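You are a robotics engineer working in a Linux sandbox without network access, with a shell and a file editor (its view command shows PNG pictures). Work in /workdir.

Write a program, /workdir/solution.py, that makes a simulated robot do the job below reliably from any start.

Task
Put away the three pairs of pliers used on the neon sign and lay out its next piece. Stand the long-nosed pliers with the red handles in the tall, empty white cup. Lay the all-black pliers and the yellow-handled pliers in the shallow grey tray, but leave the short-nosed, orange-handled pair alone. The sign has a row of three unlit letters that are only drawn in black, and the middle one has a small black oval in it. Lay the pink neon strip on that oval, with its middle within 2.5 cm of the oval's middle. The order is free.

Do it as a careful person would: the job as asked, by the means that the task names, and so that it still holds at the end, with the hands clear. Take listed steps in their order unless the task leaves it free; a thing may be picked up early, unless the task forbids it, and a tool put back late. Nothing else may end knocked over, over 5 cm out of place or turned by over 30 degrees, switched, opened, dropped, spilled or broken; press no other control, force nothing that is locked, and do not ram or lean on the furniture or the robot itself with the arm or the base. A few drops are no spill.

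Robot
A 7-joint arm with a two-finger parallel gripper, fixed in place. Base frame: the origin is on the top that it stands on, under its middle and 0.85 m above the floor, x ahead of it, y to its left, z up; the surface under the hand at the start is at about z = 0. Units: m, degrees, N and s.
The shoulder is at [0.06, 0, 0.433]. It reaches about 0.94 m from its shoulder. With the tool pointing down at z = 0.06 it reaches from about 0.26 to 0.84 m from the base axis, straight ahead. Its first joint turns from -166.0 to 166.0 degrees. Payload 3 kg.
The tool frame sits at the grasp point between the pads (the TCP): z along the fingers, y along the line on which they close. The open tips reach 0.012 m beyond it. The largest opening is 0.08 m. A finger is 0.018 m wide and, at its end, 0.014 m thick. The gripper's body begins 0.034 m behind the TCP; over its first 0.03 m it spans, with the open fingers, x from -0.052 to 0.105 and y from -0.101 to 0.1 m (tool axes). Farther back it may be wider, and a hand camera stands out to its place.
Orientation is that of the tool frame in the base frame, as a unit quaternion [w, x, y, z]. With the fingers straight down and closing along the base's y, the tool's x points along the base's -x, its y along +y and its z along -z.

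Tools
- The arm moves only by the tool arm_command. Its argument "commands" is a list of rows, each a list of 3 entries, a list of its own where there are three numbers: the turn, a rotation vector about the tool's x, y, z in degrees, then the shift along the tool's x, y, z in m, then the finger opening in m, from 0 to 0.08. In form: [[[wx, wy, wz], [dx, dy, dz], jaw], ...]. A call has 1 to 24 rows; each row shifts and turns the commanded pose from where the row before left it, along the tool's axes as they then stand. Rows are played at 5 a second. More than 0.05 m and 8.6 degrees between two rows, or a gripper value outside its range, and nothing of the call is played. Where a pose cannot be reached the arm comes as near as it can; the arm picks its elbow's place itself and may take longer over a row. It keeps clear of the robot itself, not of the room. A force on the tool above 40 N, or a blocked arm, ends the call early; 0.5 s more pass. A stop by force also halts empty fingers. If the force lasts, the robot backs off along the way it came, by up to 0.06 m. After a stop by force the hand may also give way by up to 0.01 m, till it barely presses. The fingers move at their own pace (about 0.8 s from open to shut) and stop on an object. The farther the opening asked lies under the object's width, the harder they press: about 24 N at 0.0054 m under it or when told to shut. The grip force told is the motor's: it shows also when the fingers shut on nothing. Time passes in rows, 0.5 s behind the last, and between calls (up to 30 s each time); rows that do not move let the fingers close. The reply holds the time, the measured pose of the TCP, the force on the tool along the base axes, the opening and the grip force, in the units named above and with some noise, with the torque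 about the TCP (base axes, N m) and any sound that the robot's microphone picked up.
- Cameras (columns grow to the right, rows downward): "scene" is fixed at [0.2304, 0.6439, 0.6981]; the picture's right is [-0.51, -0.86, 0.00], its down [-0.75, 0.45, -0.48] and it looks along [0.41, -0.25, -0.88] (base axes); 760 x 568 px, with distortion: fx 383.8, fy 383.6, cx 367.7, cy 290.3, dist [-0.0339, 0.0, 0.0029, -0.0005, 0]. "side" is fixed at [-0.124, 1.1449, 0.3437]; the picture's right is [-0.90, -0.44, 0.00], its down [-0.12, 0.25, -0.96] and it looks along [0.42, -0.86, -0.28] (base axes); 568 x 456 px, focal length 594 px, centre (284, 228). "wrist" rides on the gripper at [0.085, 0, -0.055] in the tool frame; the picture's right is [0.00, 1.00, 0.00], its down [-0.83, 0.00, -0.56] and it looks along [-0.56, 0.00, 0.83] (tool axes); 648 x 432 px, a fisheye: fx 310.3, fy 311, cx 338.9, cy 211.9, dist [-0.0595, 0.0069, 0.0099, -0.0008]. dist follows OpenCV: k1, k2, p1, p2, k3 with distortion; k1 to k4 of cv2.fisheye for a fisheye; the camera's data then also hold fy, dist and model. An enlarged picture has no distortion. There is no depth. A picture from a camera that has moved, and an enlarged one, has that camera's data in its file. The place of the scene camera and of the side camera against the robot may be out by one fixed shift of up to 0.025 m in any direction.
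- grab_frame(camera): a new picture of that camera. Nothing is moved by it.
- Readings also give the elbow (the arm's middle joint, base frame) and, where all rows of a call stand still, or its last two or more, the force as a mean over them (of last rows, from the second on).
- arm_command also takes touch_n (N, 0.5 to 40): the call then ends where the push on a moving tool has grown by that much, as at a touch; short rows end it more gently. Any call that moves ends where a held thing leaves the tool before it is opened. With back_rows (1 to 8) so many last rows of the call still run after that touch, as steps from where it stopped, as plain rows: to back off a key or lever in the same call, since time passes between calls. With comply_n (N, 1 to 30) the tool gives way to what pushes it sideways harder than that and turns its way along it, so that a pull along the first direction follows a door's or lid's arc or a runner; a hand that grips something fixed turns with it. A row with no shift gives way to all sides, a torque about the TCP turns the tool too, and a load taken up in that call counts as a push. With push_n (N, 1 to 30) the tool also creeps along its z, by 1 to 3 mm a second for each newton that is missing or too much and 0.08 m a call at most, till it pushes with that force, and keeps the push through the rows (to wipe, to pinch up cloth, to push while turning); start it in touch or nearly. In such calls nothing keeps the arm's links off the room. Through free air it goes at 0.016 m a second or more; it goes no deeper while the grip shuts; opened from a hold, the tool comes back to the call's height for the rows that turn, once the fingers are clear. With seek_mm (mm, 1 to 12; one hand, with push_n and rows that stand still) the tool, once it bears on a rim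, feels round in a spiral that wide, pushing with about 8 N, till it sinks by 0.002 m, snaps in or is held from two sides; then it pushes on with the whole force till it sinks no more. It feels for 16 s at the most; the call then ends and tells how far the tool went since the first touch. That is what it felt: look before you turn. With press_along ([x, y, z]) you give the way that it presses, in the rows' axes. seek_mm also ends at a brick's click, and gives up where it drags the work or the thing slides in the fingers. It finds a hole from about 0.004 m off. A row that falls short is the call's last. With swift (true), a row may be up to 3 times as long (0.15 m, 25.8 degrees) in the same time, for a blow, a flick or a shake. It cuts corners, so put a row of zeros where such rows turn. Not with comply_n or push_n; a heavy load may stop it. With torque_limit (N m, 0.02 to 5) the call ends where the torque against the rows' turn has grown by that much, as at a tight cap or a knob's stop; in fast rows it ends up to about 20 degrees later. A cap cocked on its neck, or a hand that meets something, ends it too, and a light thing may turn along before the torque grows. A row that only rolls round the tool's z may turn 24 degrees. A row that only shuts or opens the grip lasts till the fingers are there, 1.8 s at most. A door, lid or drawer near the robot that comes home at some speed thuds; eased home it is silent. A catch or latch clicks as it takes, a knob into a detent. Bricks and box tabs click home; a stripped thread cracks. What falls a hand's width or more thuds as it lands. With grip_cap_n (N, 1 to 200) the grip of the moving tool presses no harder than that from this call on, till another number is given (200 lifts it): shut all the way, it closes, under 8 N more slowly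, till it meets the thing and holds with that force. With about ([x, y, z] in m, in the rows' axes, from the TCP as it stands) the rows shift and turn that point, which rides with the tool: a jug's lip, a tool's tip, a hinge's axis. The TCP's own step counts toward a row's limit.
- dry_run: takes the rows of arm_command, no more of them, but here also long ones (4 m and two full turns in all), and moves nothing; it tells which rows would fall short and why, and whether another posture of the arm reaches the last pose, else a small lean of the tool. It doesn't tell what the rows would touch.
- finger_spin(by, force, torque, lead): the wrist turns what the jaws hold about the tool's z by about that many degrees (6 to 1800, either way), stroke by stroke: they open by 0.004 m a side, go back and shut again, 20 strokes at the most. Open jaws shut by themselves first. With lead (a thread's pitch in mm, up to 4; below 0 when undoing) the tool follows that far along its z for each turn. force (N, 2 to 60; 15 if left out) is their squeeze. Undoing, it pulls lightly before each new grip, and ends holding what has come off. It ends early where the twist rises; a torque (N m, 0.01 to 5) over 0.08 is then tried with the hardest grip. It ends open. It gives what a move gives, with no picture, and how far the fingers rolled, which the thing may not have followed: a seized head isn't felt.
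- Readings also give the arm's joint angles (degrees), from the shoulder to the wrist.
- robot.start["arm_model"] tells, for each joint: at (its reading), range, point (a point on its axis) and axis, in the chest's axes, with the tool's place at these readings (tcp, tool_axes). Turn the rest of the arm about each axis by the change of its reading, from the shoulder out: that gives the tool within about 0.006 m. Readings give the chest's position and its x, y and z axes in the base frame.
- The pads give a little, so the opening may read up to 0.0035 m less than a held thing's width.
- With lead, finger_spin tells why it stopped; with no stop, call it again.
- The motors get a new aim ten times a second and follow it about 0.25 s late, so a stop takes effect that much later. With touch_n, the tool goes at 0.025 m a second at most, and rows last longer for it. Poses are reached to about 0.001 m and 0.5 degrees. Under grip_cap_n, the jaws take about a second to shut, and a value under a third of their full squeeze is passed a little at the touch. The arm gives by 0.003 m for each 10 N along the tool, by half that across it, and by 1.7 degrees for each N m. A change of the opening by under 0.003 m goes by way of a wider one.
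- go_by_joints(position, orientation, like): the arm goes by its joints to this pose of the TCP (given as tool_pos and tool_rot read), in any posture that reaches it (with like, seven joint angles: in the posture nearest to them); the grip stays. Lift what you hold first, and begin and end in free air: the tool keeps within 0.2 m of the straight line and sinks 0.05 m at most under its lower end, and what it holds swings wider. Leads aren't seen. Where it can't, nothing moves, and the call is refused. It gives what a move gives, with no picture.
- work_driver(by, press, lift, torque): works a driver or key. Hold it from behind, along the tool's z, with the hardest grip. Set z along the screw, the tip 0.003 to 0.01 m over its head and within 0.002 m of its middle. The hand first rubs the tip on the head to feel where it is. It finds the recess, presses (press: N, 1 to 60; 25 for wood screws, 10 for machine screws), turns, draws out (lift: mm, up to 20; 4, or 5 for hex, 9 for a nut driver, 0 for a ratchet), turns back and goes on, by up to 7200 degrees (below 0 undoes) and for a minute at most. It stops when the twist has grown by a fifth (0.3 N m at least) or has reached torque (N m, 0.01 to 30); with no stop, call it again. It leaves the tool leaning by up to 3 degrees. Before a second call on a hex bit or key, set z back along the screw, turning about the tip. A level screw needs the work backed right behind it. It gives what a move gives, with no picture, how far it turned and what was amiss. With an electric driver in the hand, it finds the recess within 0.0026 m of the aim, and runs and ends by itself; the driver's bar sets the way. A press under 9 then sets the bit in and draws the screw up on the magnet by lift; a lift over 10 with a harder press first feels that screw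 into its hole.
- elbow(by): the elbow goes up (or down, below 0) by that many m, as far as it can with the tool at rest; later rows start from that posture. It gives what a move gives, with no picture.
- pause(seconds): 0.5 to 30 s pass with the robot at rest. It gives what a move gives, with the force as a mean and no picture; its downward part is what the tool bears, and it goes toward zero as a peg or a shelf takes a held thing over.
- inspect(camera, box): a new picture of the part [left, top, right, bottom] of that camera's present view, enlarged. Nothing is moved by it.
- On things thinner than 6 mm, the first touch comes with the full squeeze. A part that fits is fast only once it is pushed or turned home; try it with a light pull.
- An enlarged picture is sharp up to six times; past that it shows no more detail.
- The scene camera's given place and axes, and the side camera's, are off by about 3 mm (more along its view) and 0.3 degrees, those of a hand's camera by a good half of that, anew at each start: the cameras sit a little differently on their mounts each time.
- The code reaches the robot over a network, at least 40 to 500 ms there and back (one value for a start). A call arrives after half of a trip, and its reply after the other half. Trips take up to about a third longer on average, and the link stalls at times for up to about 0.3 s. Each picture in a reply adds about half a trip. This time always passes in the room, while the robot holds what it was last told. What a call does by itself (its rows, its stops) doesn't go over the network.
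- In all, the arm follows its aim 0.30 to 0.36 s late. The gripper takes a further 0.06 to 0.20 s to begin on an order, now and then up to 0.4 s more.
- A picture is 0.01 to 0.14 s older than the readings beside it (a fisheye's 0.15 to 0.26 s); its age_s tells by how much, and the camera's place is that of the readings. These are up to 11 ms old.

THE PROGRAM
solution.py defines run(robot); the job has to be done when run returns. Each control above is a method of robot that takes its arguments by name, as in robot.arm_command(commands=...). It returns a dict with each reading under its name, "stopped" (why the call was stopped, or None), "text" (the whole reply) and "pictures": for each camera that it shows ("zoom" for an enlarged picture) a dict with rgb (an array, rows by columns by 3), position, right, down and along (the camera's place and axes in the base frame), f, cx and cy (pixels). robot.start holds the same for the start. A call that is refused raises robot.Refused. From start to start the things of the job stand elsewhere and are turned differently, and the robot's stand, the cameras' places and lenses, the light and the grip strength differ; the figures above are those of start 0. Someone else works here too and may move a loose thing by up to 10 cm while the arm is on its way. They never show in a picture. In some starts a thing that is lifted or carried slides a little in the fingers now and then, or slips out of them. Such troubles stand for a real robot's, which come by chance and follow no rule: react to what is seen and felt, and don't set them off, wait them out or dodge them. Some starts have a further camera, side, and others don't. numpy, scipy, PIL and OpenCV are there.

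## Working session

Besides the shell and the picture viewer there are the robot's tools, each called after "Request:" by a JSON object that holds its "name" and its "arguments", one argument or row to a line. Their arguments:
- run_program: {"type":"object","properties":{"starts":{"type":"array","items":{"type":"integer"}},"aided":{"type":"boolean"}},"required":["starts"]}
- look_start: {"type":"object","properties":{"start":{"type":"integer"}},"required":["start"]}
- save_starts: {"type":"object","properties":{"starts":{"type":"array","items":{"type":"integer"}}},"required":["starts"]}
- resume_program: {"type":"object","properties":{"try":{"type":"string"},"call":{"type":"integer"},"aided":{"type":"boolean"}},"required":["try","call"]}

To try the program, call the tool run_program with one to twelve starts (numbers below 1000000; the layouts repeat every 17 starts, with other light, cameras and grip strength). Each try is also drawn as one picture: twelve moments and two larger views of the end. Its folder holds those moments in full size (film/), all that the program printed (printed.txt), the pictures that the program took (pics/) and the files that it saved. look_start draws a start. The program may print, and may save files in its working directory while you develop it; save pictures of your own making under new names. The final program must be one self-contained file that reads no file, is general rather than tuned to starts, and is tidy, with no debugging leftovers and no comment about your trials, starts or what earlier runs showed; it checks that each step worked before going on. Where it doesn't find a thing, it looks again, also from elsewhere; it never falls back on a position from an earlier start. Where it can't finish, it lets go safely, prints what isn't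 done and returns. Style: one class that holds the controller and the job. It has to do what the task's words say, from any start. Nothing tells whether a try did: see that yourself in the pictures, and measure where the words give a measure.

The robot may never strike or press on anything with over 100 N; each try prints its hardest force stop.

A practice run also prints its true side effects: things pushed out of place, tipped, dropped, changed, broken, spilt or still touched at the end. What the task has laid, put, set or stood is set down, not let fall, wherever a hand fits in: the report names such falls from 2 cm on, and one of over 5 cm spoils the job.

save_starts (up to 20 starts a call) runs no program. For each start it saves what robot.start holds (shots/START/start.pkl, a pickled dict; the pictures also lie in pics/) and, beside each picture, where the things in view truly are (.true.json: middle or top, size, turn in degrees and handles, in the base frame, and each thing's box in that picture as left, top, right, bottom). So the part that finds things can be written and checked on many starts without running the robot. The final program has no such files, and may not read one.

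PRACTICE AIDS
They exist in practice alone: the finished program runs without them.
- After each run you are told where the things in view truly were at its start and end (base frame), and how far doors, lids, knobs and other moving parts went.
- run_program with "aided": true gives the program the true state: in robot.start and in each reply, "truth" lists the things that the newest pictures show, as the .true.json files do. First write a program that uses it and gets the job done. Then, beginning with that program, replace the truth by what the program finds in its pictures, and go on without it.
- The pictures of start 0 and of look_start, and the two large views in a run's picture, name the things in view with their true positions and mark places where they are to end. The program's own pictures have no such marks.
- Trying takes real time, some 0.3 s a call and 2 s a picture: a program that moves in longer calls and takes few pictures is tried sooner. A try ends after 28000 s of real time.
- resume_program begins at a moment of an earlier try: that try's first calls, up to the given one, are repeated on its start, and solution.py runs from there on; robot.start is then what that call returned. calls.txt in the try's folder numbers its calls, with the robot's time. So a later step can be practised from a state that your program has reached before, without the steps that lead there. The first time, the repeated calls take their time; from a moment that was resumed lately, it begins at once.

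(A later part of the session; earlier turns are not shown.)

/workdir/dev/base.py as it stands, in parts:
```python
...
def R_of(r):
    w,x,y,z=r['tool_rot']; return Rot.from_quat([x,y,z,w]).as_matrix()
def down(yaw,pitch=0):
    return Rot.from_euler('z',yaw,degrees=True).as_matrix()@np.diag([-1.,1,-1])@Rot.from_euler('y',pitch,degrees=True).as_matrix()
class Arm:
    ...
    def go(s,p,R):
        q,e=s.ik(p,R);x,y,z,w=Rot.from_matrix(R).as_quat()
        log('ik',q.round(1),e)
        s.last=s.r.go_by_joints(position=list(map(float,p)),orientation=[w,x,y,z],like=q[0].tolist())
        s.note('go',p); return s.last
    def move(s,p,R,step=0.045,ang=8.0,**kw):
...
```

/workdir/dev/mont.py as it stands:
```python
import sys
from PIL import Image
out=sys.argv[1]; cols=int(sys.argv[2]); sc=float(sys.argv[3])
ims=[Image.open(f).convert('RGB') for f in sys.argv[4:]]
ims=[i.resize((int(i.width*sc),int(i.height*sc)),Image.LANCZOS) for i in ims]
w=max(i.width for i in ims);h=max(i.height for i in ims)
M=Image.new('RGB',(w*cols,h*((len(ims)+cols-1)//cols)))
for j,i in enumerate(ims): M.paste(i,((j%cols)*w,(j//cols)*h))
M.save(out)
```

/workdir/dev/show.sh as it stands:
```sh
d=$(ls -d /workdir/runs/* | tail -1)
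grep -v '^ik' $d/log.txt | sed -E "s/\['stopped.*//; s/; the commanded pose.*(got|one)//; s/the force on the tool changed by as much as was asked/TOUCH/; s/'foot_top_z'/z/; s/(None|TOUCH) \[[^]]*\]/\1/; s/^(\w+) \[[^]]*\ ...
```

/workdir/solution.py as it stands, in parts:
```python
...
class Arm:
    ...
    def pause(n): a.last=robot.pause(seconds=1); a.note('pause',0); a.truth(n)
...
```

Request:
{"name": "run_program", "arguments": {
  "starts": [0],
  "aided": true
}}

```text
start 0: the program ran to its end; ended at 121 s after 81 calls; force stops 0; side effects: none; picture: runs/006_start0/film.png
truly, at the start (base frame, m): long nose pliers middle [0.45, 0.006, 0.009], turned -104.0 degrees; white pen cup top [0.163, 0.507, 0.004], turned 41.0 degrees; black side pliers middle [0.528, -0.007, 0.009], turned 87.0 degrees; tray for cut strokes top [0.412, 0.65, 0.003], turned 90.0 degrees; yellow and black pliers middle [0.578, -0.079, 0.009], turned 113.0 degrees; pink neon piece middle [0.397, 0.328, 0.01], turned 90.0 degrees; upper letter outline top [0.485, 0.193, 0.004], turned 90.0 degrees; glue bottle middle [0.65, 0.0, 0.044], turned 110.0 degrees; moving handle of the long nose pliers middle [0.471, 0.022, 0.009], turned to 0.0 degrees (shut 0.0, open 32.0); longer bendable neon piece middle [0.666, 0.132, 0.01], turned 84.0 degrees; moving handle of the black side pliers middle [0.51, -0.006, 0.009], turned to 0.0 degrees (shut 0.0, open 32.0); segment middle [0.667, 0.145, 0.01], turned to 0.0 degrees (shut -60.0, open 60.0); neon sign middle [0.622, 0.176, 0.008], turned 90.0 degrees; segment middle [0.668, 0.155, 0.01], turned to 0.0 degrees (shut -60.0, open 60.0); segment middle [0.669, 0.165, 0.01], turned to 0.0 degrees (shut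 -60.0, open 60.0); moving handle of the yellow and black pliers middle [0.563, -0.092, 0.009], turned to -0.0 degrees (shut 0.0, open 32.0)
truly, at the end (base frame, m): long nose pliers middle [0.141, 0.509, 0.087], turned -29.0 degrees; white pen cup top [0.163, 0.507, 0.004], turned 41.0 degrees; black side pliers middle [0.399, 0.603, 0.009], turned 2.0 degrees; tray for cut strokes top [0.412, 0.65, 0.003], turned 90.0 degrees; yellow and black pliers middle [0.386, 0.685, 0.009], turned 1.0 degrees; pink neon piece middle [0.501, 0.16, 0.01], turned 95.0 degrees; upper letter outline top [0.485, 0.193, 0.004], turned 90.0 degrees; moving handle of the long nose pliers middle [0.143, 0.526, 0.107], turned to 0.0 degrees (shut 0.0, open 32.0); moving handle of the black side pliers middle [0.399, 0.622, 0.009], turned to 0.0 degrees (shut 0.0, open 32.0); length of soft neon flex middle [0.186, 0.24, 0.005]; moving handle of the yellow and black pliers middle [0.379, 0.704, 0.009], turned to -0.0 degrees (shut 0.0, open 32.0); marker pen middle [0.23, 0.8, 0.009], turned 170.0 degrees
truly, parts that move: moving handle of the long nose pliers turns from 0 (shut) to 32 (open) degrees: 0 at the start, 0 to 0 on the way, 0 at the end; moving handle of the black side pliers turns from 0 (shut) to 32 (open) degrees: 0 at the start, 0 to 0 on the way, 0 at the end; segment turns from -60 (shut) to 60 (open) degrees: 0 at the start, 0 to 0 on the way, 0 at the end; segment turns from -60 (shut) to 60 (open) degrees: 0 at the start, 0 to 0 on the way, 0 at the end; segment turns from -60 (shut) to 60 (open) degrees: 0 at the start, 0 to 0 on the way, 0 at the end; moving handle of the yellow and black pliers turns from 0 (shut) to 32 (open) degrees: -0 at the start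, -0 to -0 on the way, -0 at the end; segment turns from -60 (shut) to 60 (open) degrees: -0 at the start, -0 to -0 on the way, -0 at the end; segment turns from -60 (shut) to 60 (open) degrees: -0 at the start, -0 to -0 on the way, -0 at the end
```

```bash
cd /workdir; d=$(ls -d runs/* | tail -1); bash dev/show.sh | grep -v -e '^move.*\[\]$' -e '^go' -e 'moving handle of the [by]' -e pink; python3 dev/mont.py dev/a.png 6 0.5 $d/pics/*zoom.png
```

```text
grip 0.047 -> 4.8 [0.5194, 0.0048, 0.12]   w 0.047 0.0 [mean force: [-0.27, 0.03, -0.2]]
move -> 8.0 [0.5197, 0.0047, 0.0165] stopped in row 6: TOUCH"]
grip 0.0 -> 10.3 [0.519, 0.0058, 0.0175]   w 0.0375 23.7 [mean force: [0.0, -0.03, 0.14]]
pause 0 -> 11.9 [0.519, 0.0059, 0.0175]   w 0.0375 23.8 [mean force: [-0.17, 0.01, 0.02]]
 {black side pliers, centre: [0.524, -0.007, 0.009], yaw: 88.0, tilt: 0, z: [0.004, 0.014]}
pause 0 -> 15.7 [0.5201, 0.0037, 0.1096]   w 0.0373 23.5 [mean force: [0.1, -0.13, -2.16]]
 {black side pliers, centre: [0.525, -0.01, 0.101], yaw: 88.0, tilt: 0, z: [0.096, 0.106]}
pause 0 -> 21.6 [0.4118, 0.6105, 0.1101]   w 0.0371 23.4 [mean force: [0.05, -0.06, -2.27]]
 {black side pliers, centre: [0.399, 0.604, 0.101], yaw: 3.0, tilt: 0, z: [0.096, 0.107]}
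move -> 25.0 [0.4123, 0.6098, 0.0175] stopped in row 7: TOUCH"]
 {black side pliers, centre: [0.399, 0.603, 0.009], yaw: 2.0, tilt: 0, z: [0.004, 0.014]}
grip 0.047 -> 26.7 [0.4122, 0.6099, 0.0175]   w 0.047 0.0 [mean force: [-0.03, -0.22, -0.51]]
 {black side pliers, centre: [0.399, 0.603, 0.009], yaw: 2.0, tilt: 0, z: [0.004, 0.014]}
grip 0.06 -> 34.7 [0.5727, -0.0833, 0.1198]   w 0.0601 0.1 [mean force: [-0.26, 0.15, 0.03]]
move -> 37.6 [0.5733, -0.0849, 0.0165] stopped in row 6: TOUCH"]
grip 0.0 -> 40.0 [0.5731, -0.085, 0.0175]   w 0.0455 24.2 [mean force: [-0.02, 0.27, 0.1]]
pause 0 -> 41.6 [0.5731, -0.085, 0.0175]   w 0.0455 24.3 [mean force: [-0.07, 0.42, 0.23]]
 {yellow and black pliers, centre: [0.578, -0.079, 0.009], yaw: 113.0, tilt: 0, z: [0.004, 0.014]}
pause 0 -> 45.3 [0.5734, -0.083, 0.1105]   w 0.0455 23.9 [mean force: [0.01, -0.17, -1.13]]
 {yellow and black pliers, centre: [0.578, -0.077, 0.102], yaw: 113.0, tilt: 0, z: [0.097, 0.108]}
pause 0 -> 52.2 [0.3822, 0.6902, 0.1099]   w 0.0455 23.6 [mean force: [0.28, 0.12, -1.04]]
 {yellow and black pliers, centre: [0.386, 0.684, 0.102], yaw: 1.0, tilt: 0, z: [0.096, 0.107]}
move -> 55.8 [0.3822, 0.6909, 0.0172] stopped in row 7: TOUCH"]
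 {yellow and black pliers, centre: [0.386, 0.685, 0.009], yaw: 1.0, tilt: 0, z: [0.004, 0.014]}
grip 0.06 -> 57.5 [0.3822, 0.691, 0.0172]   w 0.0602 0.1 [mean force: [-0.1, 0.3, -0.05]]
 {yellow and black pliers, centre: [0.386, 0.685, 0.009], yaw: 1.0, tilt: 0, z: [0.004, 0.014]}
grip 0.03 -> 64.0 [0.3996, 0.3278, 0.1199]   w 0.0306 0.0 [mean force: [-0.1, 0.04, 0.1]]
move -> 67.0 [0.3989, 0.3274, 0.0165] stopped in row 6: TOUCH"]
grip 0.0 -> 69.6 [0.3988, 0.3275, 0.0184]   w 0.0074 24.3 [mean force: [-0.15, 0.03, 0.85]]
pause 0 -> 71.2 [0.3988, 0.3275, 0.0184]   w 0.0074 24.3 [mean force: [0.21, 0.07, 1.12]]
pause 0 -> 74.9 [0.3981, 0.3292, 0.1085]   w 0.0074 24.2 [mean force: [0.01, 0.0, -0.17]]
pause 0 -> 78.2 [0.5029, 0.1599, 0.1101]   w 0.0074 23.9 [mean force: [-0.15, -0.13, -0.12]]
move -> 81.5 [0.5033, 0.1598, 0.0181] stopped in row 7: TOUCH"]
grip 0.03 -> 83.2 [0.5025, 0.1605, 0.018]   w 0.0302 0.0 [mean force: [0.0, 0.13, 0.17]]
grip 0.064 -> 88.3 [0.4709, 0.0671, 0.1203]   w 0.0643 0.0 [mean force: [-0.07, -0.01, 0.09]]
move -> 91.1 [0.4708, 0.0672, 0.0191] stopped in row 6: TOUCH"]
grip 0.0 -> 93.7 [0.4709, 0.0672, 0.02]   w 0.0407 24.0 [mean force: [-0.02, 0.0, 0.02]]
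pause 0 -> 95.3 [0.4709, 0.0672, 0.02]   w 0.0407 24.3 [mean force: [0.14, 0.16, 0.24]]
 {long nose pliers, centre: [0.451, 0.005, 0.009], yaw: -103.0, tilt: 0, z: [0.004, 0.014]}
 {moving handle of the long nose pliers, centre: [0.471, 0.021, 0.009], axis: [0.0, 0.0, -1.0], pivot: [0.454, -0.017, 0.009], now: -0.0}
pause 0 -> 99.0 [0.4709, 0.067, 0.1109]   w 0.0407 23.4 [mean force: [0.04, -0.05, -1.33]]
 {long nose pliers, centre: [0.452, 0.005, 0.1], yaw: -103.0, tilt: 1, z: [0.094, 0.106]}
 {moving handle of the long nose pliers, centre: [0.472, 0.021, 0.1], axis: [0.0, 0.01, -1.0], pivot: [0.455, -0.017, 0.1], now: -0.0}
pause 0 -> 105.9 [0.5, 0.1999, 0.34]   w 0.0408 23.9 [mean force: [-0.3, -0.15, -1.24]]
 {long nose pliers, centre: [0.492, 0.204, 0.274], yaw: -98.0, tilt: 85, z: [0.189, 0.359]}
 {moving handle of the long nose pliers, centre: [0.508, 0.208, 0.294], axis: [-0.18, 0.98, -0.08], pivot: [0.5, 0.203, 0.253], now: -0.0}
pause 0 -> 110.0 [0.1631, 0.5072, 0.3298]   w 0.0408 24.1 [mean force: [0.12, -0.23, -1.42]]
 {long nose pliers, centre: [0.156, 0.503, 0.264], yaw: -40.0, tilt: 85, z: [0.179, 0.349]}
 {moving handle of the long nose pliers, centre: [0.16, 0.519, 0.284], axis: [-0.93, 0.36, -0.08], pivot: [0.16, 0.509, 0.243], now: -0.0}
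move -> 115.4 [0.1617, 0.5061, 0.1547] stopped in row 9: TOUCH"]
 {long nose pliers, centre: [0.155, 0.502, 0.089], yaw: -34.0, tilt: 85, z: [0.004, 0.174]}
 {white pen cup, top: [0.163, 0.507, 0.004], yaw: 41.0}
 {moving handle of the long nose pliers, centre: [0.159, 0.518, 0.109], axis: [-0.93, 0.36, -0.09], pivot: [0.159, 0.509, 0.068], now: -0.0}
grip 0.056 -> 117.0 [0.1618, 0.5061, 0.1547]   w 0.0557 0.1 [mean force: [-0.01, -0.08, 0.31]]
 {long nose pliers, centre: [0.141, 0.509, 0.087], yaw: -29.0, tilt: 75, z: [0.003, 0.17]}
 {white pen cup, top: [0.163, 0.507, 0.004], yaw: 41.0}
 {moving handle of the long nose pliers, centre: [0.143, 0.526, 0.107], axis: [-0.89, 0.38, -0.26], pivot: [0.149, 0.513, 0.067], now: 0.0}
pause 0 -> 121.0 [0.2102, 0.487, 0.2047]   w 0.0557 0.1 [mean force: [0.03, -0.04, -0.07]]
 {long nose pliers, centre: [0.141, 0.509, 0.087], yaw: -29.0, tilt: 75, z: [0.003, 0.17]}
 {moving handle of the long nose pliers, centre: [0.143, 0.526, 0.107], axis: [-0.89, 0.38, -0.26], pivot: [0.149, 0.513, 0.067], now: 0.0}
 {white pen cup, top: [0.163, 0.507, 0.004], yaw: 41.0}
```

View /workdir/dev/a.png

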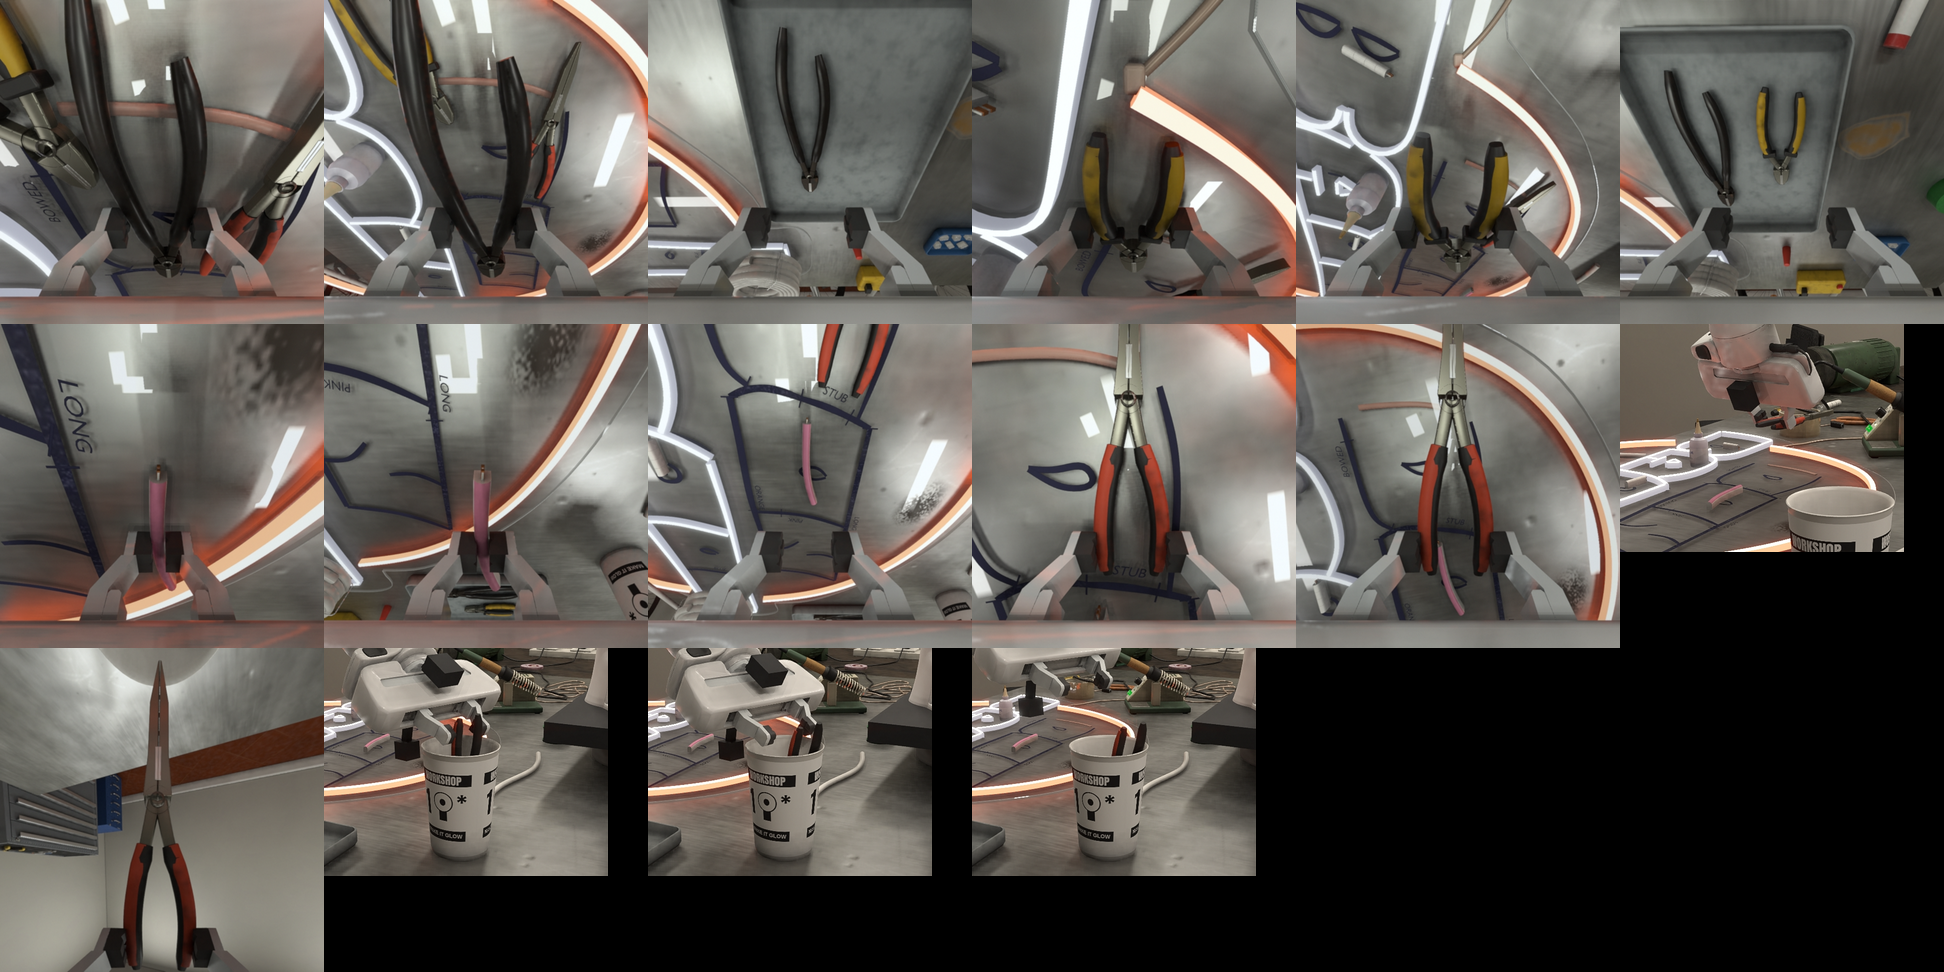

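```bash
cd /workdir
cp solution.py dev/truth_script.py
cat dev/base.py > solution.py; cat >> solution.py <<'E'
import json
CAM=np.array([0.085,0,-0.055])
def u(a): return np.array([np.cos(np.radians(a)),np.sin(np.radians(a)),0])
Z=np.array([0,0,1.])
def run(robot):
    a=Arm(robot); T={t['name']:t for t in robot.start['truth']}
    def shot(tag,box):
        a.last=robot.pause(seconds=0.5)
        r=robot.inspect(camera='wrist',box=box)
        meta.append((tag,r['truth']))
    meta=[]
    p=np.array(robot.start['tool_pos']); a.move(p+0.1*Z,R_of(robot.start))
    for az in (-45,0,45,90):
        R=down(az,18); a.go(np.array([0.06,0,0.62])+0.48*u(az)-R@CAM,R)
        shot('survey',[129,2,549,422])
    def close(name,c,dist):
        c=np.array(c); az=np.degrees(np.arctan2(c[1],c[0]-0.06)); r=np.hypot(c[1],c[0]-0.06)
        off=max(0.03,r-0.58); tilt=np.degrees(np.arctan2(off,dist))
        R=down(az,34.3-tilt-8); a.go(c-off*u(az)+dist*Z-R@CAM,R)
        shot(name,[169,0,509,340])
    close('cup',np.array(T['white pen cup']['top'])+0.138*Z,0.3)
    close('tray',T['tray for cut strokes']['top'],0.42)
    close('pink',T['pink neon piece']['centre'],0.33)
    close('black',T['black side pliers']['centre'],0.33)
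    t=T['black side pliers']; R=down(t['yaw']); a.go(np.array(t['centre'])+0.11*Z,R); shot('hover',[119,0,559,432])
    json.dump(meta,open('meta.json','w'))
E
```

```text
(no output)
```

Request:
{"name": "run_program", "arguments": {
  "starts": [1,2,5,11,25,44,63,82],
  "aided": true
}}

```text
start 1: the program ran to its end; ended at 39 s after 28 calls; force stops 0; side effects: none; picture: runs/007_start1/film.png
truly, at the start (base frame, m): long nose pliers middle [0.45, 0.056, 0.009], turned -104.0 degrees; white pen cup top [0.123, 0.628, 0.004], turned 19.0 degrees; black side pliers middle [0.528, 0.043, 0.009], turned 87.0 degrees; tray for cut strokes top [0.412, 0.7, 0.003], turned 90.0 degrees; yellow and black pliers middle [0.578, -0.029, 0.009], turned 113.0 degrees; pink neon piece middle [0.397, 0.378, 0.01], turned 90.0 degrees; upper letter outline top [0.485, 0.243, 0.004], turned 90.0 degrees; neon sign middle [0.622, 0.226, 0.008], turned 90.0 degrees; segment middle [0.669, 0.215, 0.01], turned to 0.0 degrees (shut -60.0, open 60.0); segment middle [0.667, 0.195, 0.01], turned to 0.0 degrees (shut -60.0, open 60.0); longer bendable neon piece middle [0.666, 0.182, 0.01], turned 84.0 degrees; moving handle of the long nose pliers middle [0.471, 0.072, 0.009], turned to 0.0 degrees (shut 0.0, open 32.0); moving handle of the black side pliers middle [0.51, 0.044, 0.009], turned to 0.0 degrees (shut 0.0, open 32.0); glue bottle middle [0.65, 0.05, 0.044], turned 110.0 degrees; length of soft neon flex middle [0.186, 0.29, 0.005]; neon flex coil middle [0.706, 0.569, 0.039], turned 90.0 degrees
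truly, at the end (base frame, m): long nose pliers middle [0.45, 0.056, 0.009], turned -104.0 degrees; white pen cup top [0.123, 0.628, 0.004], turned 19.0 degrees; black side pliers middle [0.528, 0.043, 0.009], turned 87.0 degrees; tray for cut strokes top [0.412, 0.7, 0.003], turned 90.0 degrees; yellow and black pliers middle [0.578, -0.029, 0.009], turned 113.0 degrees; pink neon piece middle [0.397, 0.378, 0.01], turned 90.0 degrees; upper letter outline top [0.485, 0.243, 0.004], turned 90.0 degrees; moving handle of the black side pliers middle [0.51, 0.044, 0.009], turned to 0.0 degrees (shut 0.0, open 32.0); moving handle of the long nose pliers middle [0.471, 0.072, 0.009], turned to 0.0 degrees (shut 0.0, open 32.0); moving handle of the yellow and black pliers middle [0.563, -0.042, 0.009], turned to -0.0 degrees (shut 0.0, open 32.0); glue bottle middle [0.65, 0.05, 0.044], turned 110.0 degrees; shorter bendable neon piece middle [0.654, -0.078, 0.01], turned -10.0 degrees; segment middle [0.664, -0.079, 0.01], turned to -0.0 degrees (shut -60.0, open 60.0); segment middle [0.672, -0.081, 0.01], turned to -0.0 degrees (shut -60.0, open 60.0); segment middle [0.68, -0.082, 0.01], turned to -0.0 degrees (shut -60.0, open 60.0); soldering iron middle [0.398, -0.173, 0.107], turned -54.0 degrees
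truly, parts that move: segment turns from -60 (shut) to 60 (open) degrees: 0 at the start, 0 to 0 on the way, 0 at the end; segment turns from -60 (shut) to 60 (open) degrees: 0 at the start, 0 to 0 on the way, 0 at the end; moving handle of the long nose pliers turns from 0 (shut) to 32 (open) degrees: 0 at the start, 0 to 0 on the way, 0 at the end; moving handle of the black side pliers turns from 0 (shut) to 32 (open) degrees: 0 at the start, 0 to 0 on the way, 0 at the end; moving handle of the yellow and black pliers turns from 0 (shut) to 32 (open) degrees: -0 at the start, -0 to -0 on the way, -0 at the end; segment turns from -60 (shut) to 60 (open) degrees: -0 at the start, -0 to -0 on the way, -0 at the end; segment turns from -60 (shut) to 60 (open) degrees: -0 at the start, -0 to -0 on the way, -0 at the end; segment turns from -60 (shut) to 60 (open) degrees: -0 at the start, -0 to -0 on the way, -0 at the end

start 2: the program ran to its end; ended at 34 s after 28 calls; force stops 0; side effects: none; picture: runs/007_start2/film.png
truly, at the start (base frame, m): long nose pliers middle [0.45, 0.056, 0.009], turned -104.0 degrees; white pen cup top [0.042, 0.647, 0.004], turned 101.0 degrees; black side pliers middle [0.528, 0.043, 0.009], turned 87.0 degrees; tray for cut strokes top [0.412, 0.7, 0.003], turned 90.0 degrees; yellow and black pliers middle [0.578, -0.029, 0.009], turned 113.0 degrees; pink neon piece middle [0.397, 0.378, 0.01], turned 90.0 degrees; upper letter outline top [0.485, 0.243, 0.004], turned 90.0 degrees; length of soft neon flex middle [0.186, 0.29, 0.005]
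truly, at the end (base frame, m): long nose pliers middle [0.45, 0.056, 0.009], turned -104.0 degrees; white pen cup top [0.042, 0.647, 0.004], turned 101.0 degrees; black side pliers middle [0.528, 0.043, 0.009], turned 87.0 degrees; tray for cut strokes top [0.412, 0.7, 0.003], turned 90.0 degrees; yellow and black pliers middle [0.578, -0.029, 0.009], turned 113.0 degrees; pink neon piece middle [0.397, 0.378, 0.01], turned 90.0 degrees; upper letter outline top [0.485, 0.243, 0.004], turned 90.0 degrees; moving handle of the black side pliers middle [0.51, 0.044, 0.009], turned to 0.0 degrees (shut 0.0, open 32.0); moving handle of the long nose pliers middle [0.471, 0.072, 0.009], turned to 0.0 degrees (shut 0.0, open 32.0); moving handle of the yellow and black pliers middle [0.563, -0.042, 0.009], turned to -0.0 degrees (shut 0.0, open 32.0); glue bottle middle [0.65, 0.05, 0.044], turned 110.0 degrees; shorter bendable neon piece middle [0.654, -0.078, 0.01], turned -10.0 degrees; segment middle [0.664, -0.079, 0.01], turned to -0.0 degrees (shut -60.0, open 60.0); segment middle [0.672, -0.081, 0.01], turned to -0.0 degrees (shut -60.0, open 60.0); segment middle [0.68, -0.082, 0.01], turned to -0.0 degrees (shut -60.0, open 60.0); longer bendable neon piece middle [0.666, 0.182, 0.01], turned 84.0 degrees
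truly, parts that move: segment turns from -60 (shut) to 60 (open) degrees: 0 at the start, 0 to 0 on the way, 0 at the end; moving handle of the long nose pliers turns from 0 (shut) to 32 (open) degrees: 0 at the start, 0 to 0 on the way, 0 at the end; moving handle of the black side pliers turns from 0 (shut) to 32 (open) degrees: 0 at the start, 0 to 0 on the way, 0 at the end; moving handle of the yellow and black pliers turns from 0 (shut) to 32 (open) degrees: -0 at the start, -0 to -0 on the way, -0 at the end; segment turns from -60 (shut) to 60 (open) degrees: -0 at the start, -0 to -0 on the way, -0 at the end; segment turns from -60 (shut) to 60 (open) degrees: -0 at the start, -0 to -0 on the way, -0 at the end; segment turns from -60 (shut) to 60 (open) degrees: -0 at the start, -0 to -0 on the way, -0 at the end

start 5: the program ran to its end; ended at 32 s after 28 calls; force stops 0; side effects: none; picture: runs/007_start5/film.png
truly, at the start (base frame, m): long nose pliers middle [0.322, -0.314, 0.009], turned -149.0 degrees; white pen cup top [0.348, 0.387, 0.004], turned 135.0 degrees; black side pliers middle [0.368, -0.379, 0.009], turned 42.0 degrees; tray for cut strokes top [0.751, 0.168, 0.003], turned 45.0 degrees; yellow and black pliers middle [0.353, -0.465, 0.009], turned 68.0 degrees; pink neon piece middle [0.512, -0.049, 0.01], turned 45.0 degrees; upper letter outline top [0.479, -0.207, 0.004], turned 45.0 degrees; moving handle of the long nose pliers middle [0.348, -0.317, 0.009], turned to 0.0 degrees (shut 0.0, open 32.0); moving handle of the black side pliers middle [0.356, -0.365, 0.009], turned to 0.0 degrees (shut 0.0, open 32.0); soldering iron middle [0.124, -0.439, 0.107], turned -99.0 degrees; glue bottle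 middle [0.46, -0.46, 0.044], turned 65.0 degrees; moving handle of the yellow and black pliers middle [0.333, -0.463, 0.009], turned to -0.0 degrees (shut 0.0, open 32.0); longer bendable neon piece middle [0.564, -0.377, 0.01], turned 39.0 degrees; segment middle [0.574, -0.37, 0.01], turned to 0.0 degrees (shut -60.0, open 60.0); neon sign middle [0.564, -0.315, 0.008], turned 45.0 degrees; segment middle [0.581, -0.363, 0.01], turned to 0.0 degrees (shut -60.0, open 60.0)
truly, at the end (base frame, m): long nose pliers middle [0.322, -0.314, 0.009], turned -149.0 degrees; white pen cup top [0.348, 0.387, 0.004], turned 135.0 degrees; black side pliers middle [0.368, -0.379, 0.009], turned 42.0 degrees; tray for cut strokes top [0.751, 0.168, 0.003], turned 45.0 degrees; yellow and black pliers middle [0.353, -0.465, 0.009], turned 68.0 degrees; pink neon piece middle [0.512, -0.049, 0.01], turned 45.0 degrees; upper letter outline top [0.479, -0.207, 0.004], turned 45.0 degrees; moving handle of the black side pliers middle [0.356, -0.365, 0.009], turned to 0.0 degrees (shut 0.0, open 32.0); moving handle of the long nose pliers middle [0.348, -0.317, 0.009], turned to 0.0 degrees (shut 0.0, open 32.0); moving handle of the yellow and black pliers middle [0.333, -0.463, 0.009], turned to -0.0 degrees (shut 0.0, open 32.0); glue bottle middle [0.46, -0.46, 0.044], turned 65.0 degrees; shorter bendable neon piece middle [0.371, -0.553, 0.01], turned -55.0 degrees; segment middle [0.377, -0.561, 0.01], turned to -0.0 degrees (shut -60.0, open 60.0); segment middle [0.382, -0.568, 0.01], turned to -0.0 degrees (shut -60.0, open 60.0); segment middle [0.387, -0.575, 0.01], turned to -0.0 degrees (shut -60.0, open 60.0); longer bendable neon piece middle [0.564, -0.377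, 0.01], turned 39.0 degrees
truly, parts that move: moving handle of the long nose pliers turns from 0 (shut) to 32 (open) degrees: 0 at the start, 0 to 0 on the way, 0 at the end; moving handle of the black side pliers turns from 0 (shut) to 32 (open) degrees: 0 at the start, 0 to 0 on the way, 0 at the end; moving handle of the yellow and black pliers turns from 0 (shut) to 32 (open) degrees: -0 at the start, -0 to -0 on the way, -0 at the end; segment turns from -60 (shut) to 60 (open) degrees: 0 at the start, 0 to 0 on the way, 0 at the end; segment turns from -60 (shut) to 60 (open) degrees: 0 at the start, 0 to 0 on the way, 0 at the end; segment turns from -60 (shut) to 60 (open) degrees: 0 at the start, 0 to 0 on the way, 0 at the end; segment turns from -60 (shut) to 60 (open) degrees: -0 at the start, -0 to -0 on the way, -0 at the end; segment turns from -60 (shut) to 60 (open) degrees: -0 at the start, -0 to -0 on the way, -0 at the end

start 11: the program ran to its end; ended at 32 s after 28 calls; force stops 0; side effects: none; picture: runs/007_start11/film.png
truly, at the start (base frame, m): long nose pliers middle [0.45, 0.106, 0.009], turned -104.0 degrees; white pen cup top [0.159, 0.692, 0.004], turned 98.0 degrees; black side pliers middle [0.528, 0.093, 0.009], turned 87.0 degrees; tray for cut strokes top [0.413, 0.75, 0.003], turned 90.0 degrees; yellow and black pliers middle [0.578, 0.021, 0.009], turned 113.0 degrees; pink neon piece middle [0.397, 0.428, 0.01], turned 90.0 degrees; upper letter outline top [0.485, 0.292, 0.004], turned 90.0 degrees; soldering iron middle [0.398, -0.123, 0.107], turned -54.0 degrees; temperature dial middle [0.436, -0.179, 0.066], turned to 180.0 degrees (shut 0.0, open 270.0); moving handle of the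 yellow and black pliers middle [0.563, 0.008, 0.009], turned to -0.0 degrees (shut 0.0, open 32.0); soldering station switch middle [0.454, -0.168, 0.037], turned to 12.0 degrees (shut -12.0, open 12.0); moving handle of the black side pliers middle [0.51, 0.094, 0.009], turned to 0.0 degrees (shut 0.0, open 32.0); shorter bendable neon piece middle [0.654, -0.028, 0.01], turned -10.0 degrees; glue bottle middle [0.65, 0.1, 0.044], turned 110.0 degrees; moving handle of the long nose pliers middle [0.471, 0.122, 0.009], turned to 0.0 degrees (shut 0.0, open 32.0); soldering station middle [0.382, -0.17, 0.057], turned 119.0 degrees
truly, at the end (base frame, m): long nose pliers middle [0.45, 0.106, 0.009], turned -104.0 degrees; white pen cup top [0.159, 0.692, 0.004], turned 98.0 degrees; black side pliers middle [0.528, 0.093, 0.009], turned 87.0 degrees; tray for cut strokes top [0.413, 0.75, 0.003], turned 90.0 degrees; yellow and black pliers middle [0.578, 0.021, 0.009], turned 113.0 degrees; pink neon piece middle [0.397, 0.428, 0.01], turned 90.0 degrees; upper letter outline top [0.485, 0.292, 0.004], turned 90.0 degrees; moving handle of the black side pliers middle [0.51, 0.094, 0.009], turned to 0.0 degrees (shut 0.0, open 32.0); moving handle of the long nose pliers middle [0.471, 0.122, 0.009], turned to 0.0 degrees (shut 0.0, open 32.0); moving handle of the yellow and black pliers middle [0.563, 0.008, 0.009], turned to -0.0 degrees (shut 0.0, open 32.0); glue bottle middle [0.65, 0.1, 0.044], turned 110.0 degrees; shorter bendable neon piece middle [0.654, -0.028, 0.01], turned -10.0 degrees; segment middle [0.664, -0.03, 0.01], turned to -0.0 degrees (shut -60.0, open 60.0); segment middle [0.672, -0.031, 0.01], turned to -0.0 degrees (shut -60.0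, open 60.0); segment middle [0.68, -0.032, 0.01], turned to -0.0 degrees (shut -60.0, open 60.0); soldering iron middle [0.398, -0.123, 0.107], turned -54.0 degrees
truly, parts that move: temperature dial turns from 0 (shut) to 270 (open) degrees: 180 at the start, 180 to 180 on the way, 180 at the end; moving handle of the yellow and black pliers turns from 0 (shut) to 32 (open) degrees: -0 at the start, -0 to -0 on the way, -0 at the end; soldering station switch turns from -12 (shut) to 12 (open) degrees: 12 at the start, 12 to 12 on the way, 12 at the end; moving handle of the black side pliers turns from 0 (shut) to 32 (open) degrees: 0 at the start, 0 to 0 on the way, 0 at the end; moving handle of the long nose pliers turns from 0 (shut) to 32 (open) degrees: 0 at the start, 0 to 0 on the way, 0 at the end; segment turns from -60 (shut) to 60 (open) degrees: 0 at the start, 0 to 0 on the way, 0 at the end; segment turns from -60 (shut) to 60 (open) degrees: -0 at the start, -0 to -0 on the way, -0 at the end; segment turns from -60 (shut) to 60 (open) degrees: -0 at the start, -0 to -0 on the way, -0 at the end

start 25: the program ran to its end; ended at 35 s after 28 calls; force stops 0; side effects: none; picture: runs/007_start25/film.png
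truly, at the start (base frame, m): long nose pliers middle [0.45, 0.056, 0.009], turned -104.0 degrees; white pen cup top [0.109, 0.738, 0.004], turned 170.0 degrees; black side pliers middle [0.528, 0.043, 0.009], turned 87.0 degrees; tray for cut strokes top [0.413, 0.7, 0.003], turned 90.0 degrees; yellow and black pliers middle [0.578, -0.029, 0.009], turned 113.0 degrees; pink neon piece middle [0.397, 0.378, 0.01], turned 90.0 degrees; upper letter outline top [0.485, 0.242, 0.004], turned 90.0 degrees; neon sign middle [0.622, 0.226, 0.008], turned 90.0 degrees; segment middle [0.669, 0.214, 0.01], turned to 0.0 degrees (shut -60.0, open 60.0); segment middle [0.668, 0.204, 0.01], turned to 0.0 degrees (shut -60.0, open 60.0); segment middle [0.667, 0.194, 0.01], turned to 0.0 degrees (shut -60.0, open 60.0); moving handle of the long nose pliers middle [0.471, 0.072, 0.009], turned to 0.0 degrees (shut 0.0, open 32.0); longer bendable neon piece middle [0.666, 0.182, 0.01], turned 84.0 degrees; moving handle of the black side pliers middle [0.51, 0.044, 0.009], turned to 0.0 degrees (shut 0.0, open 32.0); glue bottle middle [0.65, 0.05, 0.044], turned 110.0 degrees; length of soft neon flex middle [0.186, 0.289, 0.005]
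truly, at the end (base frame, m): long nose pliers middle [0.45, 0.056, 0.009], turned -104.0 degrees; white pen cup top [0.109, 0.738, 0.004], turned 170.0 degrees; black side pliers middle [0.528, 0.043, 0.009], turned 87.0 degrees; tray for cut strokes top [0.413, 0.7, 0.003], turned 90.0 degrees; yellow and black pliers middle [0.578, -0.029, 0.009], turned 113.0 degrees; pink neon piece middle [0.397, 0.378, 0.01], turned 90.0 degrees; upper letter outline top [0.485, 0.242, 0.004], turned 90.0 degrees; moving handle of the black side pliers middle [0.51, 0.044, 0.009], turned to 0.0 degrees (shut 0.0, open 32.0); moving handle of the long nose pliers middle [0.471, 0.072, 0.009], turned to 0.0 degrees (shut 0.0, open 32.0); moving handle of the yellow and black pliers middle [0.563, -0.042, 0.009], turned to -0.0 degrees (shut 0.0, open 32.0); glue bottle middle [0.65, 0.05, 0.044], turned 110.0 degrees; shorter bendable neon piece middle [0.654, -0.078, 0.01], turned -10.0 degrees; segment middle [0.664, -0.08, 0.01], turned to -0.0 degrees (shut -60.0, open 60.0); segment middle [0.672, -0.081, 0.01], turned to -0.0 degrees (shut -60.0, open 60.0); longer bendable neon piece middle [0.666, 0.182, 0.01], turned 84.0 degrees; segment middle [0.68, -0.082, 0.01], turned to -0.0 degrees (shut -60.0, open 60.0)
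truly, parts that move: segment turns from -60 (shut) to 60 (open) degrees: 0 at the start, 0 to 0 on the way, 0 at the end; segment turns from -60 (shut) to 60 (open) degrees: 0 at the start, 0 to 0 on the way, 0 at the end; segment turns from -60 (shut) to 60 (open) degrees: 0 at the start, 0 to 0 on the way, 0 at the end; moving handle of the long nose pliers turns from 0 (shut) to 32 (open) degrees: 0 at the start, 0 to 0 on the way, 0 at the end; moving handle of the black side pliers turns from 0 (shut) to 32 (open) degrees: 0 at the start, 0 to 0 on the way, 0 at the end; moving handle of the yellow and black pliers turns from 0 (shut) to 32 (open) degrees: -0 at the start, -0 to -0 on the way, -0 at the end; segment turns from -60 (shut) to 60 (open) degrees: -0 at the start, -0 to -0 on the way, -0 at the end; segment turns from -60 (shut) to 60 (open) degrees: -0 at the start, -0 to -0 on the way, -0 at the end

start 44: the program ran to its end; ended at 38 s after 28 calls; force stops 0; side effects: none; picture: runs/007_start44/film.png
truly, at the start (base frame, m): long nose pliers middle [0.45, 0.056, 0.009], turned -104.0 degrees; white pen cup top [0.094, 0.47, 0.004], turned -32.0 degrees; black side pliers middle [0.528, 0.043, 0.009], turned 87.0 degrees; tray for cut strokes top [0.412, 0.7, 0.003], turned 90.0 degrees; yellow and black pliers middle [0.578, -0.029, 0.009], turned 113.0 degrees; pink neon piece middle [0.397, 0.378, 0.01], turned 90.0 degrees; upper letter outline top [0.485, 0.243, 0.004], turned 90.0 degrees; length of soft neon flex middle [0.186, 0.29, 0.005]; solder reel middle [0.198, -0.006, 0.016], turned -80.0 degrees
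truly, at the end (base frame, m): long nose pliers middle [0.45, 0.056, 0.009], turned -104.0 degrees; white pen cup top [0.094, 0.47, 0.004], turned -32.0 degrees; black side pliers middle [0.528, 0.043, 0.009], turned 87.0 degrees; tray for cut strokes top [0.412, 0.7, 0.003], turned 90.0 degrees; yellow and black pliers middle [0.578, -0.029, 0.009], turned 113.0 degrees; pink neon piece middle [0.397, 0.378, 0.01], turned 90.0 degrees; upper letter outline top [0.485, 0.243, 0.004], turned 90.0 degrees; moving handle of the black side pliers middle [0.51, 0.044, 0.009], turned to 0.0 degrees (shut 0.0, open 32.0); moving handle of the long nose pliers middle [0.471, 0.072, 0.009], turned to 0.0 degrees (shut 0.0, open 32.0); moving handle of the yellow and black pliers middle [0.563, -0.042, 0.009], turned to -0.0 degrees (shut 0.0, open 32.0); glue bottle middle [0.65, 0.05, 0.044], turned 110.0 degrees; shorter bendable neon piece middle [0.654, -0.078, 0.01], turned -10.0 degrees; segment middle [0.664, -0.079, 0.01], turned to -0.0 degrees (shut -60.0, open 60.0); segment middle [0.672, -0.081, 0.01], turned to -0.0 degrees (shut -60.0, open 60.0); segment middle [0.68, -0.082, 0.01], turned to -0.0 degrees (shut -60.0, open 60.0); longer bendable neon piece middle [0.666, 0.182, 0.01], turned 84.0 degrees
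truly, parts that move: segment turns from -60 (shut) to 60 (open) degrees: 0 at the start, 0 to 0 on the way, 0 at the end; segment turns from -60 (shut) to 60 (open) degrees: 0 at the start, 0 to 0 on the way, 0 at the end; segment turns from -60 (shut) to 60 (open) degrees: 0 at the start, 0 to 0 on the way, 0 at the end; moving handle of the long nose pliers turns from 0 (shut) to 32 (open) degrees: 0 at the start, 0 to 0 on the way, 0 at the end; moving handle of the black side pliers turns from 0 (shut) to 32 (open) degrees: 0 at the start, 0 to 0 on the way, 0 at the end; moving handle of the yellow and black pliers turns from 0 (shut) to 32 (open) degrees: -0 at the start, -0 to -0 on the way, -0 at the end; segment turns from -60 (shut) to 60 (open) degrees: -0 at the start, -0 to -0 on the way, -0 at the end; segment turns from -60 (shut) to 60 (open) degrees: -0 at the start, -0 to -0 on the way, -0 at the end

start 63: the program ran to its end; ended at 46 s after 28 calls; force stops 0; side effects: none; picture: runs/007_start63/film.png
truly, at the start (base frame, m): long nose pliers middle [0.45, 0.006, 0.009], turned -104.0 degrees; white pen cup top [0.03, 0.577, 0.004], turned 178.0 degrees; black side pliers middle [0.528, -0.007, 0.009], turned 87.0 degrees; tray for cut strokes top [0.412, 0.65, 0.003], turned 90.0 degrees; yellow and black pliers middle [0.578, -0.079, 0.009], turned 113.0 degrees; pink neon piece middle [0.397, 0.328, 0.01], turned 90.0 degrees; upper letter outline top [0.485, 0.193, 0.004], turned 90.0 degrees; length of soft neon flex middle [0.186, 0.24, 0.005]; marker pen middle [0.23, 0.8, 0.009], turned 170.0 degrees
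truly, at the end (base frame, m): long nose pliers middle [0.45, 0.006, 0.009], turned -104.0 degrees; white pen cup top [0.03, 0.577, 0.004], turned 178.0 degrees; black side pliers middle [0.528, -0.007, 0.009], turned 87.0 degrees; tray for cut strokes top [0.412, 0.65, 0.003], turned 90.0 degrees; yellow and black pliers middle [0.578, -0.079, 0.009], turned 113.0 degrees; pink neon piece middle [0.397, 0.328, 0.01], turned 90.0 degrees; upper letter outline top [0.485, 0.193, 0.004], turned 90.0 degrees; moving handle of the black side pliers middle [0.51, -0.006, 0.009], turned to 0.0 degrees (shut 0.0, open 32.0); moving handle of the long nose pliers middle [0.471, 0.022, 0.009], turned to 0.0 degrees (shut 0.0, open 32.0); moving handle of the yellow and black pliers middle [0.563, -0.092, 0.009], turned to -0.0 degrees (shut 0.0, open 32.0); glue bottle middle [0.65, 0.0, 0.044], turned 110.0 degrees; shorter bendable neon piece middle [0.654, -0.128, 0.01], turned -10.0 degrees; segment middle [0.664, -0.129, 0.01], turned to -0.0 degrees (shut -60.0, open 60.0); segment middle [0.672, -0.131, 0.01], turned to -0.0 degrees (shut -60.0, open 60.0); segment middle [0.68, -0.132, 0.01], turned to -0.0 degrees (shut -60.0, open 60.0); soldering iron middle [0.398, -0.223, 0.107], turned -54.0 degrees
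truly, parts that move: segment turns from -60 (shut) to 60 (open) degrees: 0 at the start, 0 to 0 on the way, 0 at the end; moving handle of the long nose pliers turns from 0 (shut) to 32 (open) degrees: 0 at the start, 0 to 0 on the way, 0 at the end; moving handle of the black side pliers turns from 0 (shut) to 32 (open) degrees: 0 at the start, 0 to 0 on the way, 0 at the end; moving handle of the yellow and black pliers turns from 0 (shut) to 32 (open) degrees: -0 at the start, -0 to -0 on the way, -0 at the end; segment turns from -60 (shut) to 60 (open) degrees: -0 at the start, -0 to -0 on the way, -0 at the end; segment turns from -60 (shut) to 60 (open) degrees: 0 at the start, 0 to 0 on the way, 0 at the end; segment turns from -60 (shut) to 60 (open) degrees: -0 at the start, -0 to -0 on the way, -0 at the end; segment turns from -60 (shut) to 60 (open) degrees: -0 at the start, -0 to -0 on the way, -0 at the end

start 82: the program ran to its end; ended at 46 s after 28 calls; force stops 0; side effects: none; picture: runs/007_start82/film.png
truly, at the start (base frame, m): long nose pliers middle [0.45, 0.056, 0.009], turned -104.0 degrees; white pen cup top [0.081, 0.575, 0.004], turned -40.0 degrees; black side pliers middle [0.528, 0.043, 0.009], turned 87.0 degrees; tray for cut strokes top [0.412, 0.7, 0.003], turned 90.0 degrees; yellow and black pliers middle [0.578, -0.029, 0.009], turned 113.0 degrees; pink neon piece middle [0.397, 0.378, 0.01], turned 90.0 degrees; upper letter outline top [0.485, 0.243, 0.004], turned 90.0 degrees; segment middle [0.669, 0.215, 0.01], turned to 0.0 degrees (shut -60.0, open 60.0); segment middle [0.668, 0.205, 0.01], turned to 0.0 degrees (shut -60.0, open 60.0); segment middle [0.667, 0.195, 0.01], turned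 to 0.0 degrees (shut -60.0, open 60.0); neon sign middle [0.622, 0.226, 0.008], turned 90.0 degrees; longer bendable neon piece middle [0.666, 0.182, 0.01], turned 84.0 degrees; glue bottle middle [0.65, 0.05, 0.044], turned 110.0 degrees; moving handle of the black side pliers middle [0.51, 0.044, 0.009], turned to 0.0 degrees (shut 0.0, open 32.0); silicone end cap middle [0.849, 0.194, 0.008], turned 60.0 degrees; neon flex end middle [0.839, 0.326, 0.015]
truly, at the end (base frame, m): long nose pliers middle [0.45, 0.056, 0.009], turned -104.0 degrees; white pen cup top [0.081, 0.575, 0.004], turned -40.0 degrees; black side pliers middle [0.528, 0.043, 0.009], turned 87.0 degrees; tray for cut strokes top [0.412, 0.7, 0.003], turned 90.0 degrees; yellow and black pliers middle [0.578, -0.029, 0.009], turned 113.0 degrees; pink neon piece middle [0.397, 0.378, 0.01], turned 90.0 degrees; upper letter outline top [0.485, 0.243, 0.004], turned 90.0 degrees; moving handle of the black side pliers middle [0.51, 0.044, 0.009], turned to 0.0 degrees (shut 0.0, open 32.0); moving handle of the long nose pliers middle [0.471, 0.072, 0.009], turned to 0.0 degrees (shut 0.0, open 32.0); moving handle of the yellow and black pliers middle [0.563, -0.042, 0.009], turned to -0.0 degrees (shut 0.0, open 32.0); glue bottle middle [0.65, 0.05, 0.044], turned 110.0 degrees; shorter bendable neon piece middle [0.654, -0.078, 0.01], turned -10.0 degrees; segment middle [0.664, -0.079, 0.01], turned to -0.0 degrees (shut -60.0, open 60.0); segment middle [0.672, -0.081, 0.01], turned to -0.0 degrees (shut -60.0, open 60.0); segment middle [0.68, -0.082, 0.01], turned to -0.0 degrees (shut -60.0, open 60.0); longer bendable neon piece middle [0.666, 0.182, 0.01], turned 84.0 degrees
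truly, parts that move: segment turns from -60 (shut) to 60 (open) degrees: 0 at the start, 0 to 0 on the way, 0 at the end; segment turns from -60 (shut) to 60 (open) degrees: 0 at the start, 0 to 0 on the way, 0 at the end; segment turns from -60 (shut) to 60 (open) degrees: 0 at the start, 0 to 0 on the way, 0 at the end; moving handle of the black side pliers turns from 0 (shut) to 32 (open) degrees: 0 at the start, 0 to 0 on the way, 0 at the end; moving handle of the long nose pliers turns from 0 (shut) to 32 (open) degrees: 0 at the start, 0 to 0 on the way, 0 at the end; moving handle of the yellow and black pliers turns from 0 (shut) to 32 (open) degrees: -0 at the start, -0 to -0 on the way, -0 at the end; segment turns from -60 (shut) to 60 (open) degrees: -0 at the start, -0 to -0 on the way, -0 at the end; segment turns from -60 (shut) to 60 (open) degrees: -0 at the start, -0 to -0 on the way, -0 at the end
```

```bash
cd /workdir
python3 dev/mont.py dev/a.png 6 0.5 $(for s in 5 11 63; do ls runs/007_start$s/pics/*zoom.png | sed -n '2p;3p;5p;6p;8p;9p'; done)
```

```text
(no output)
```

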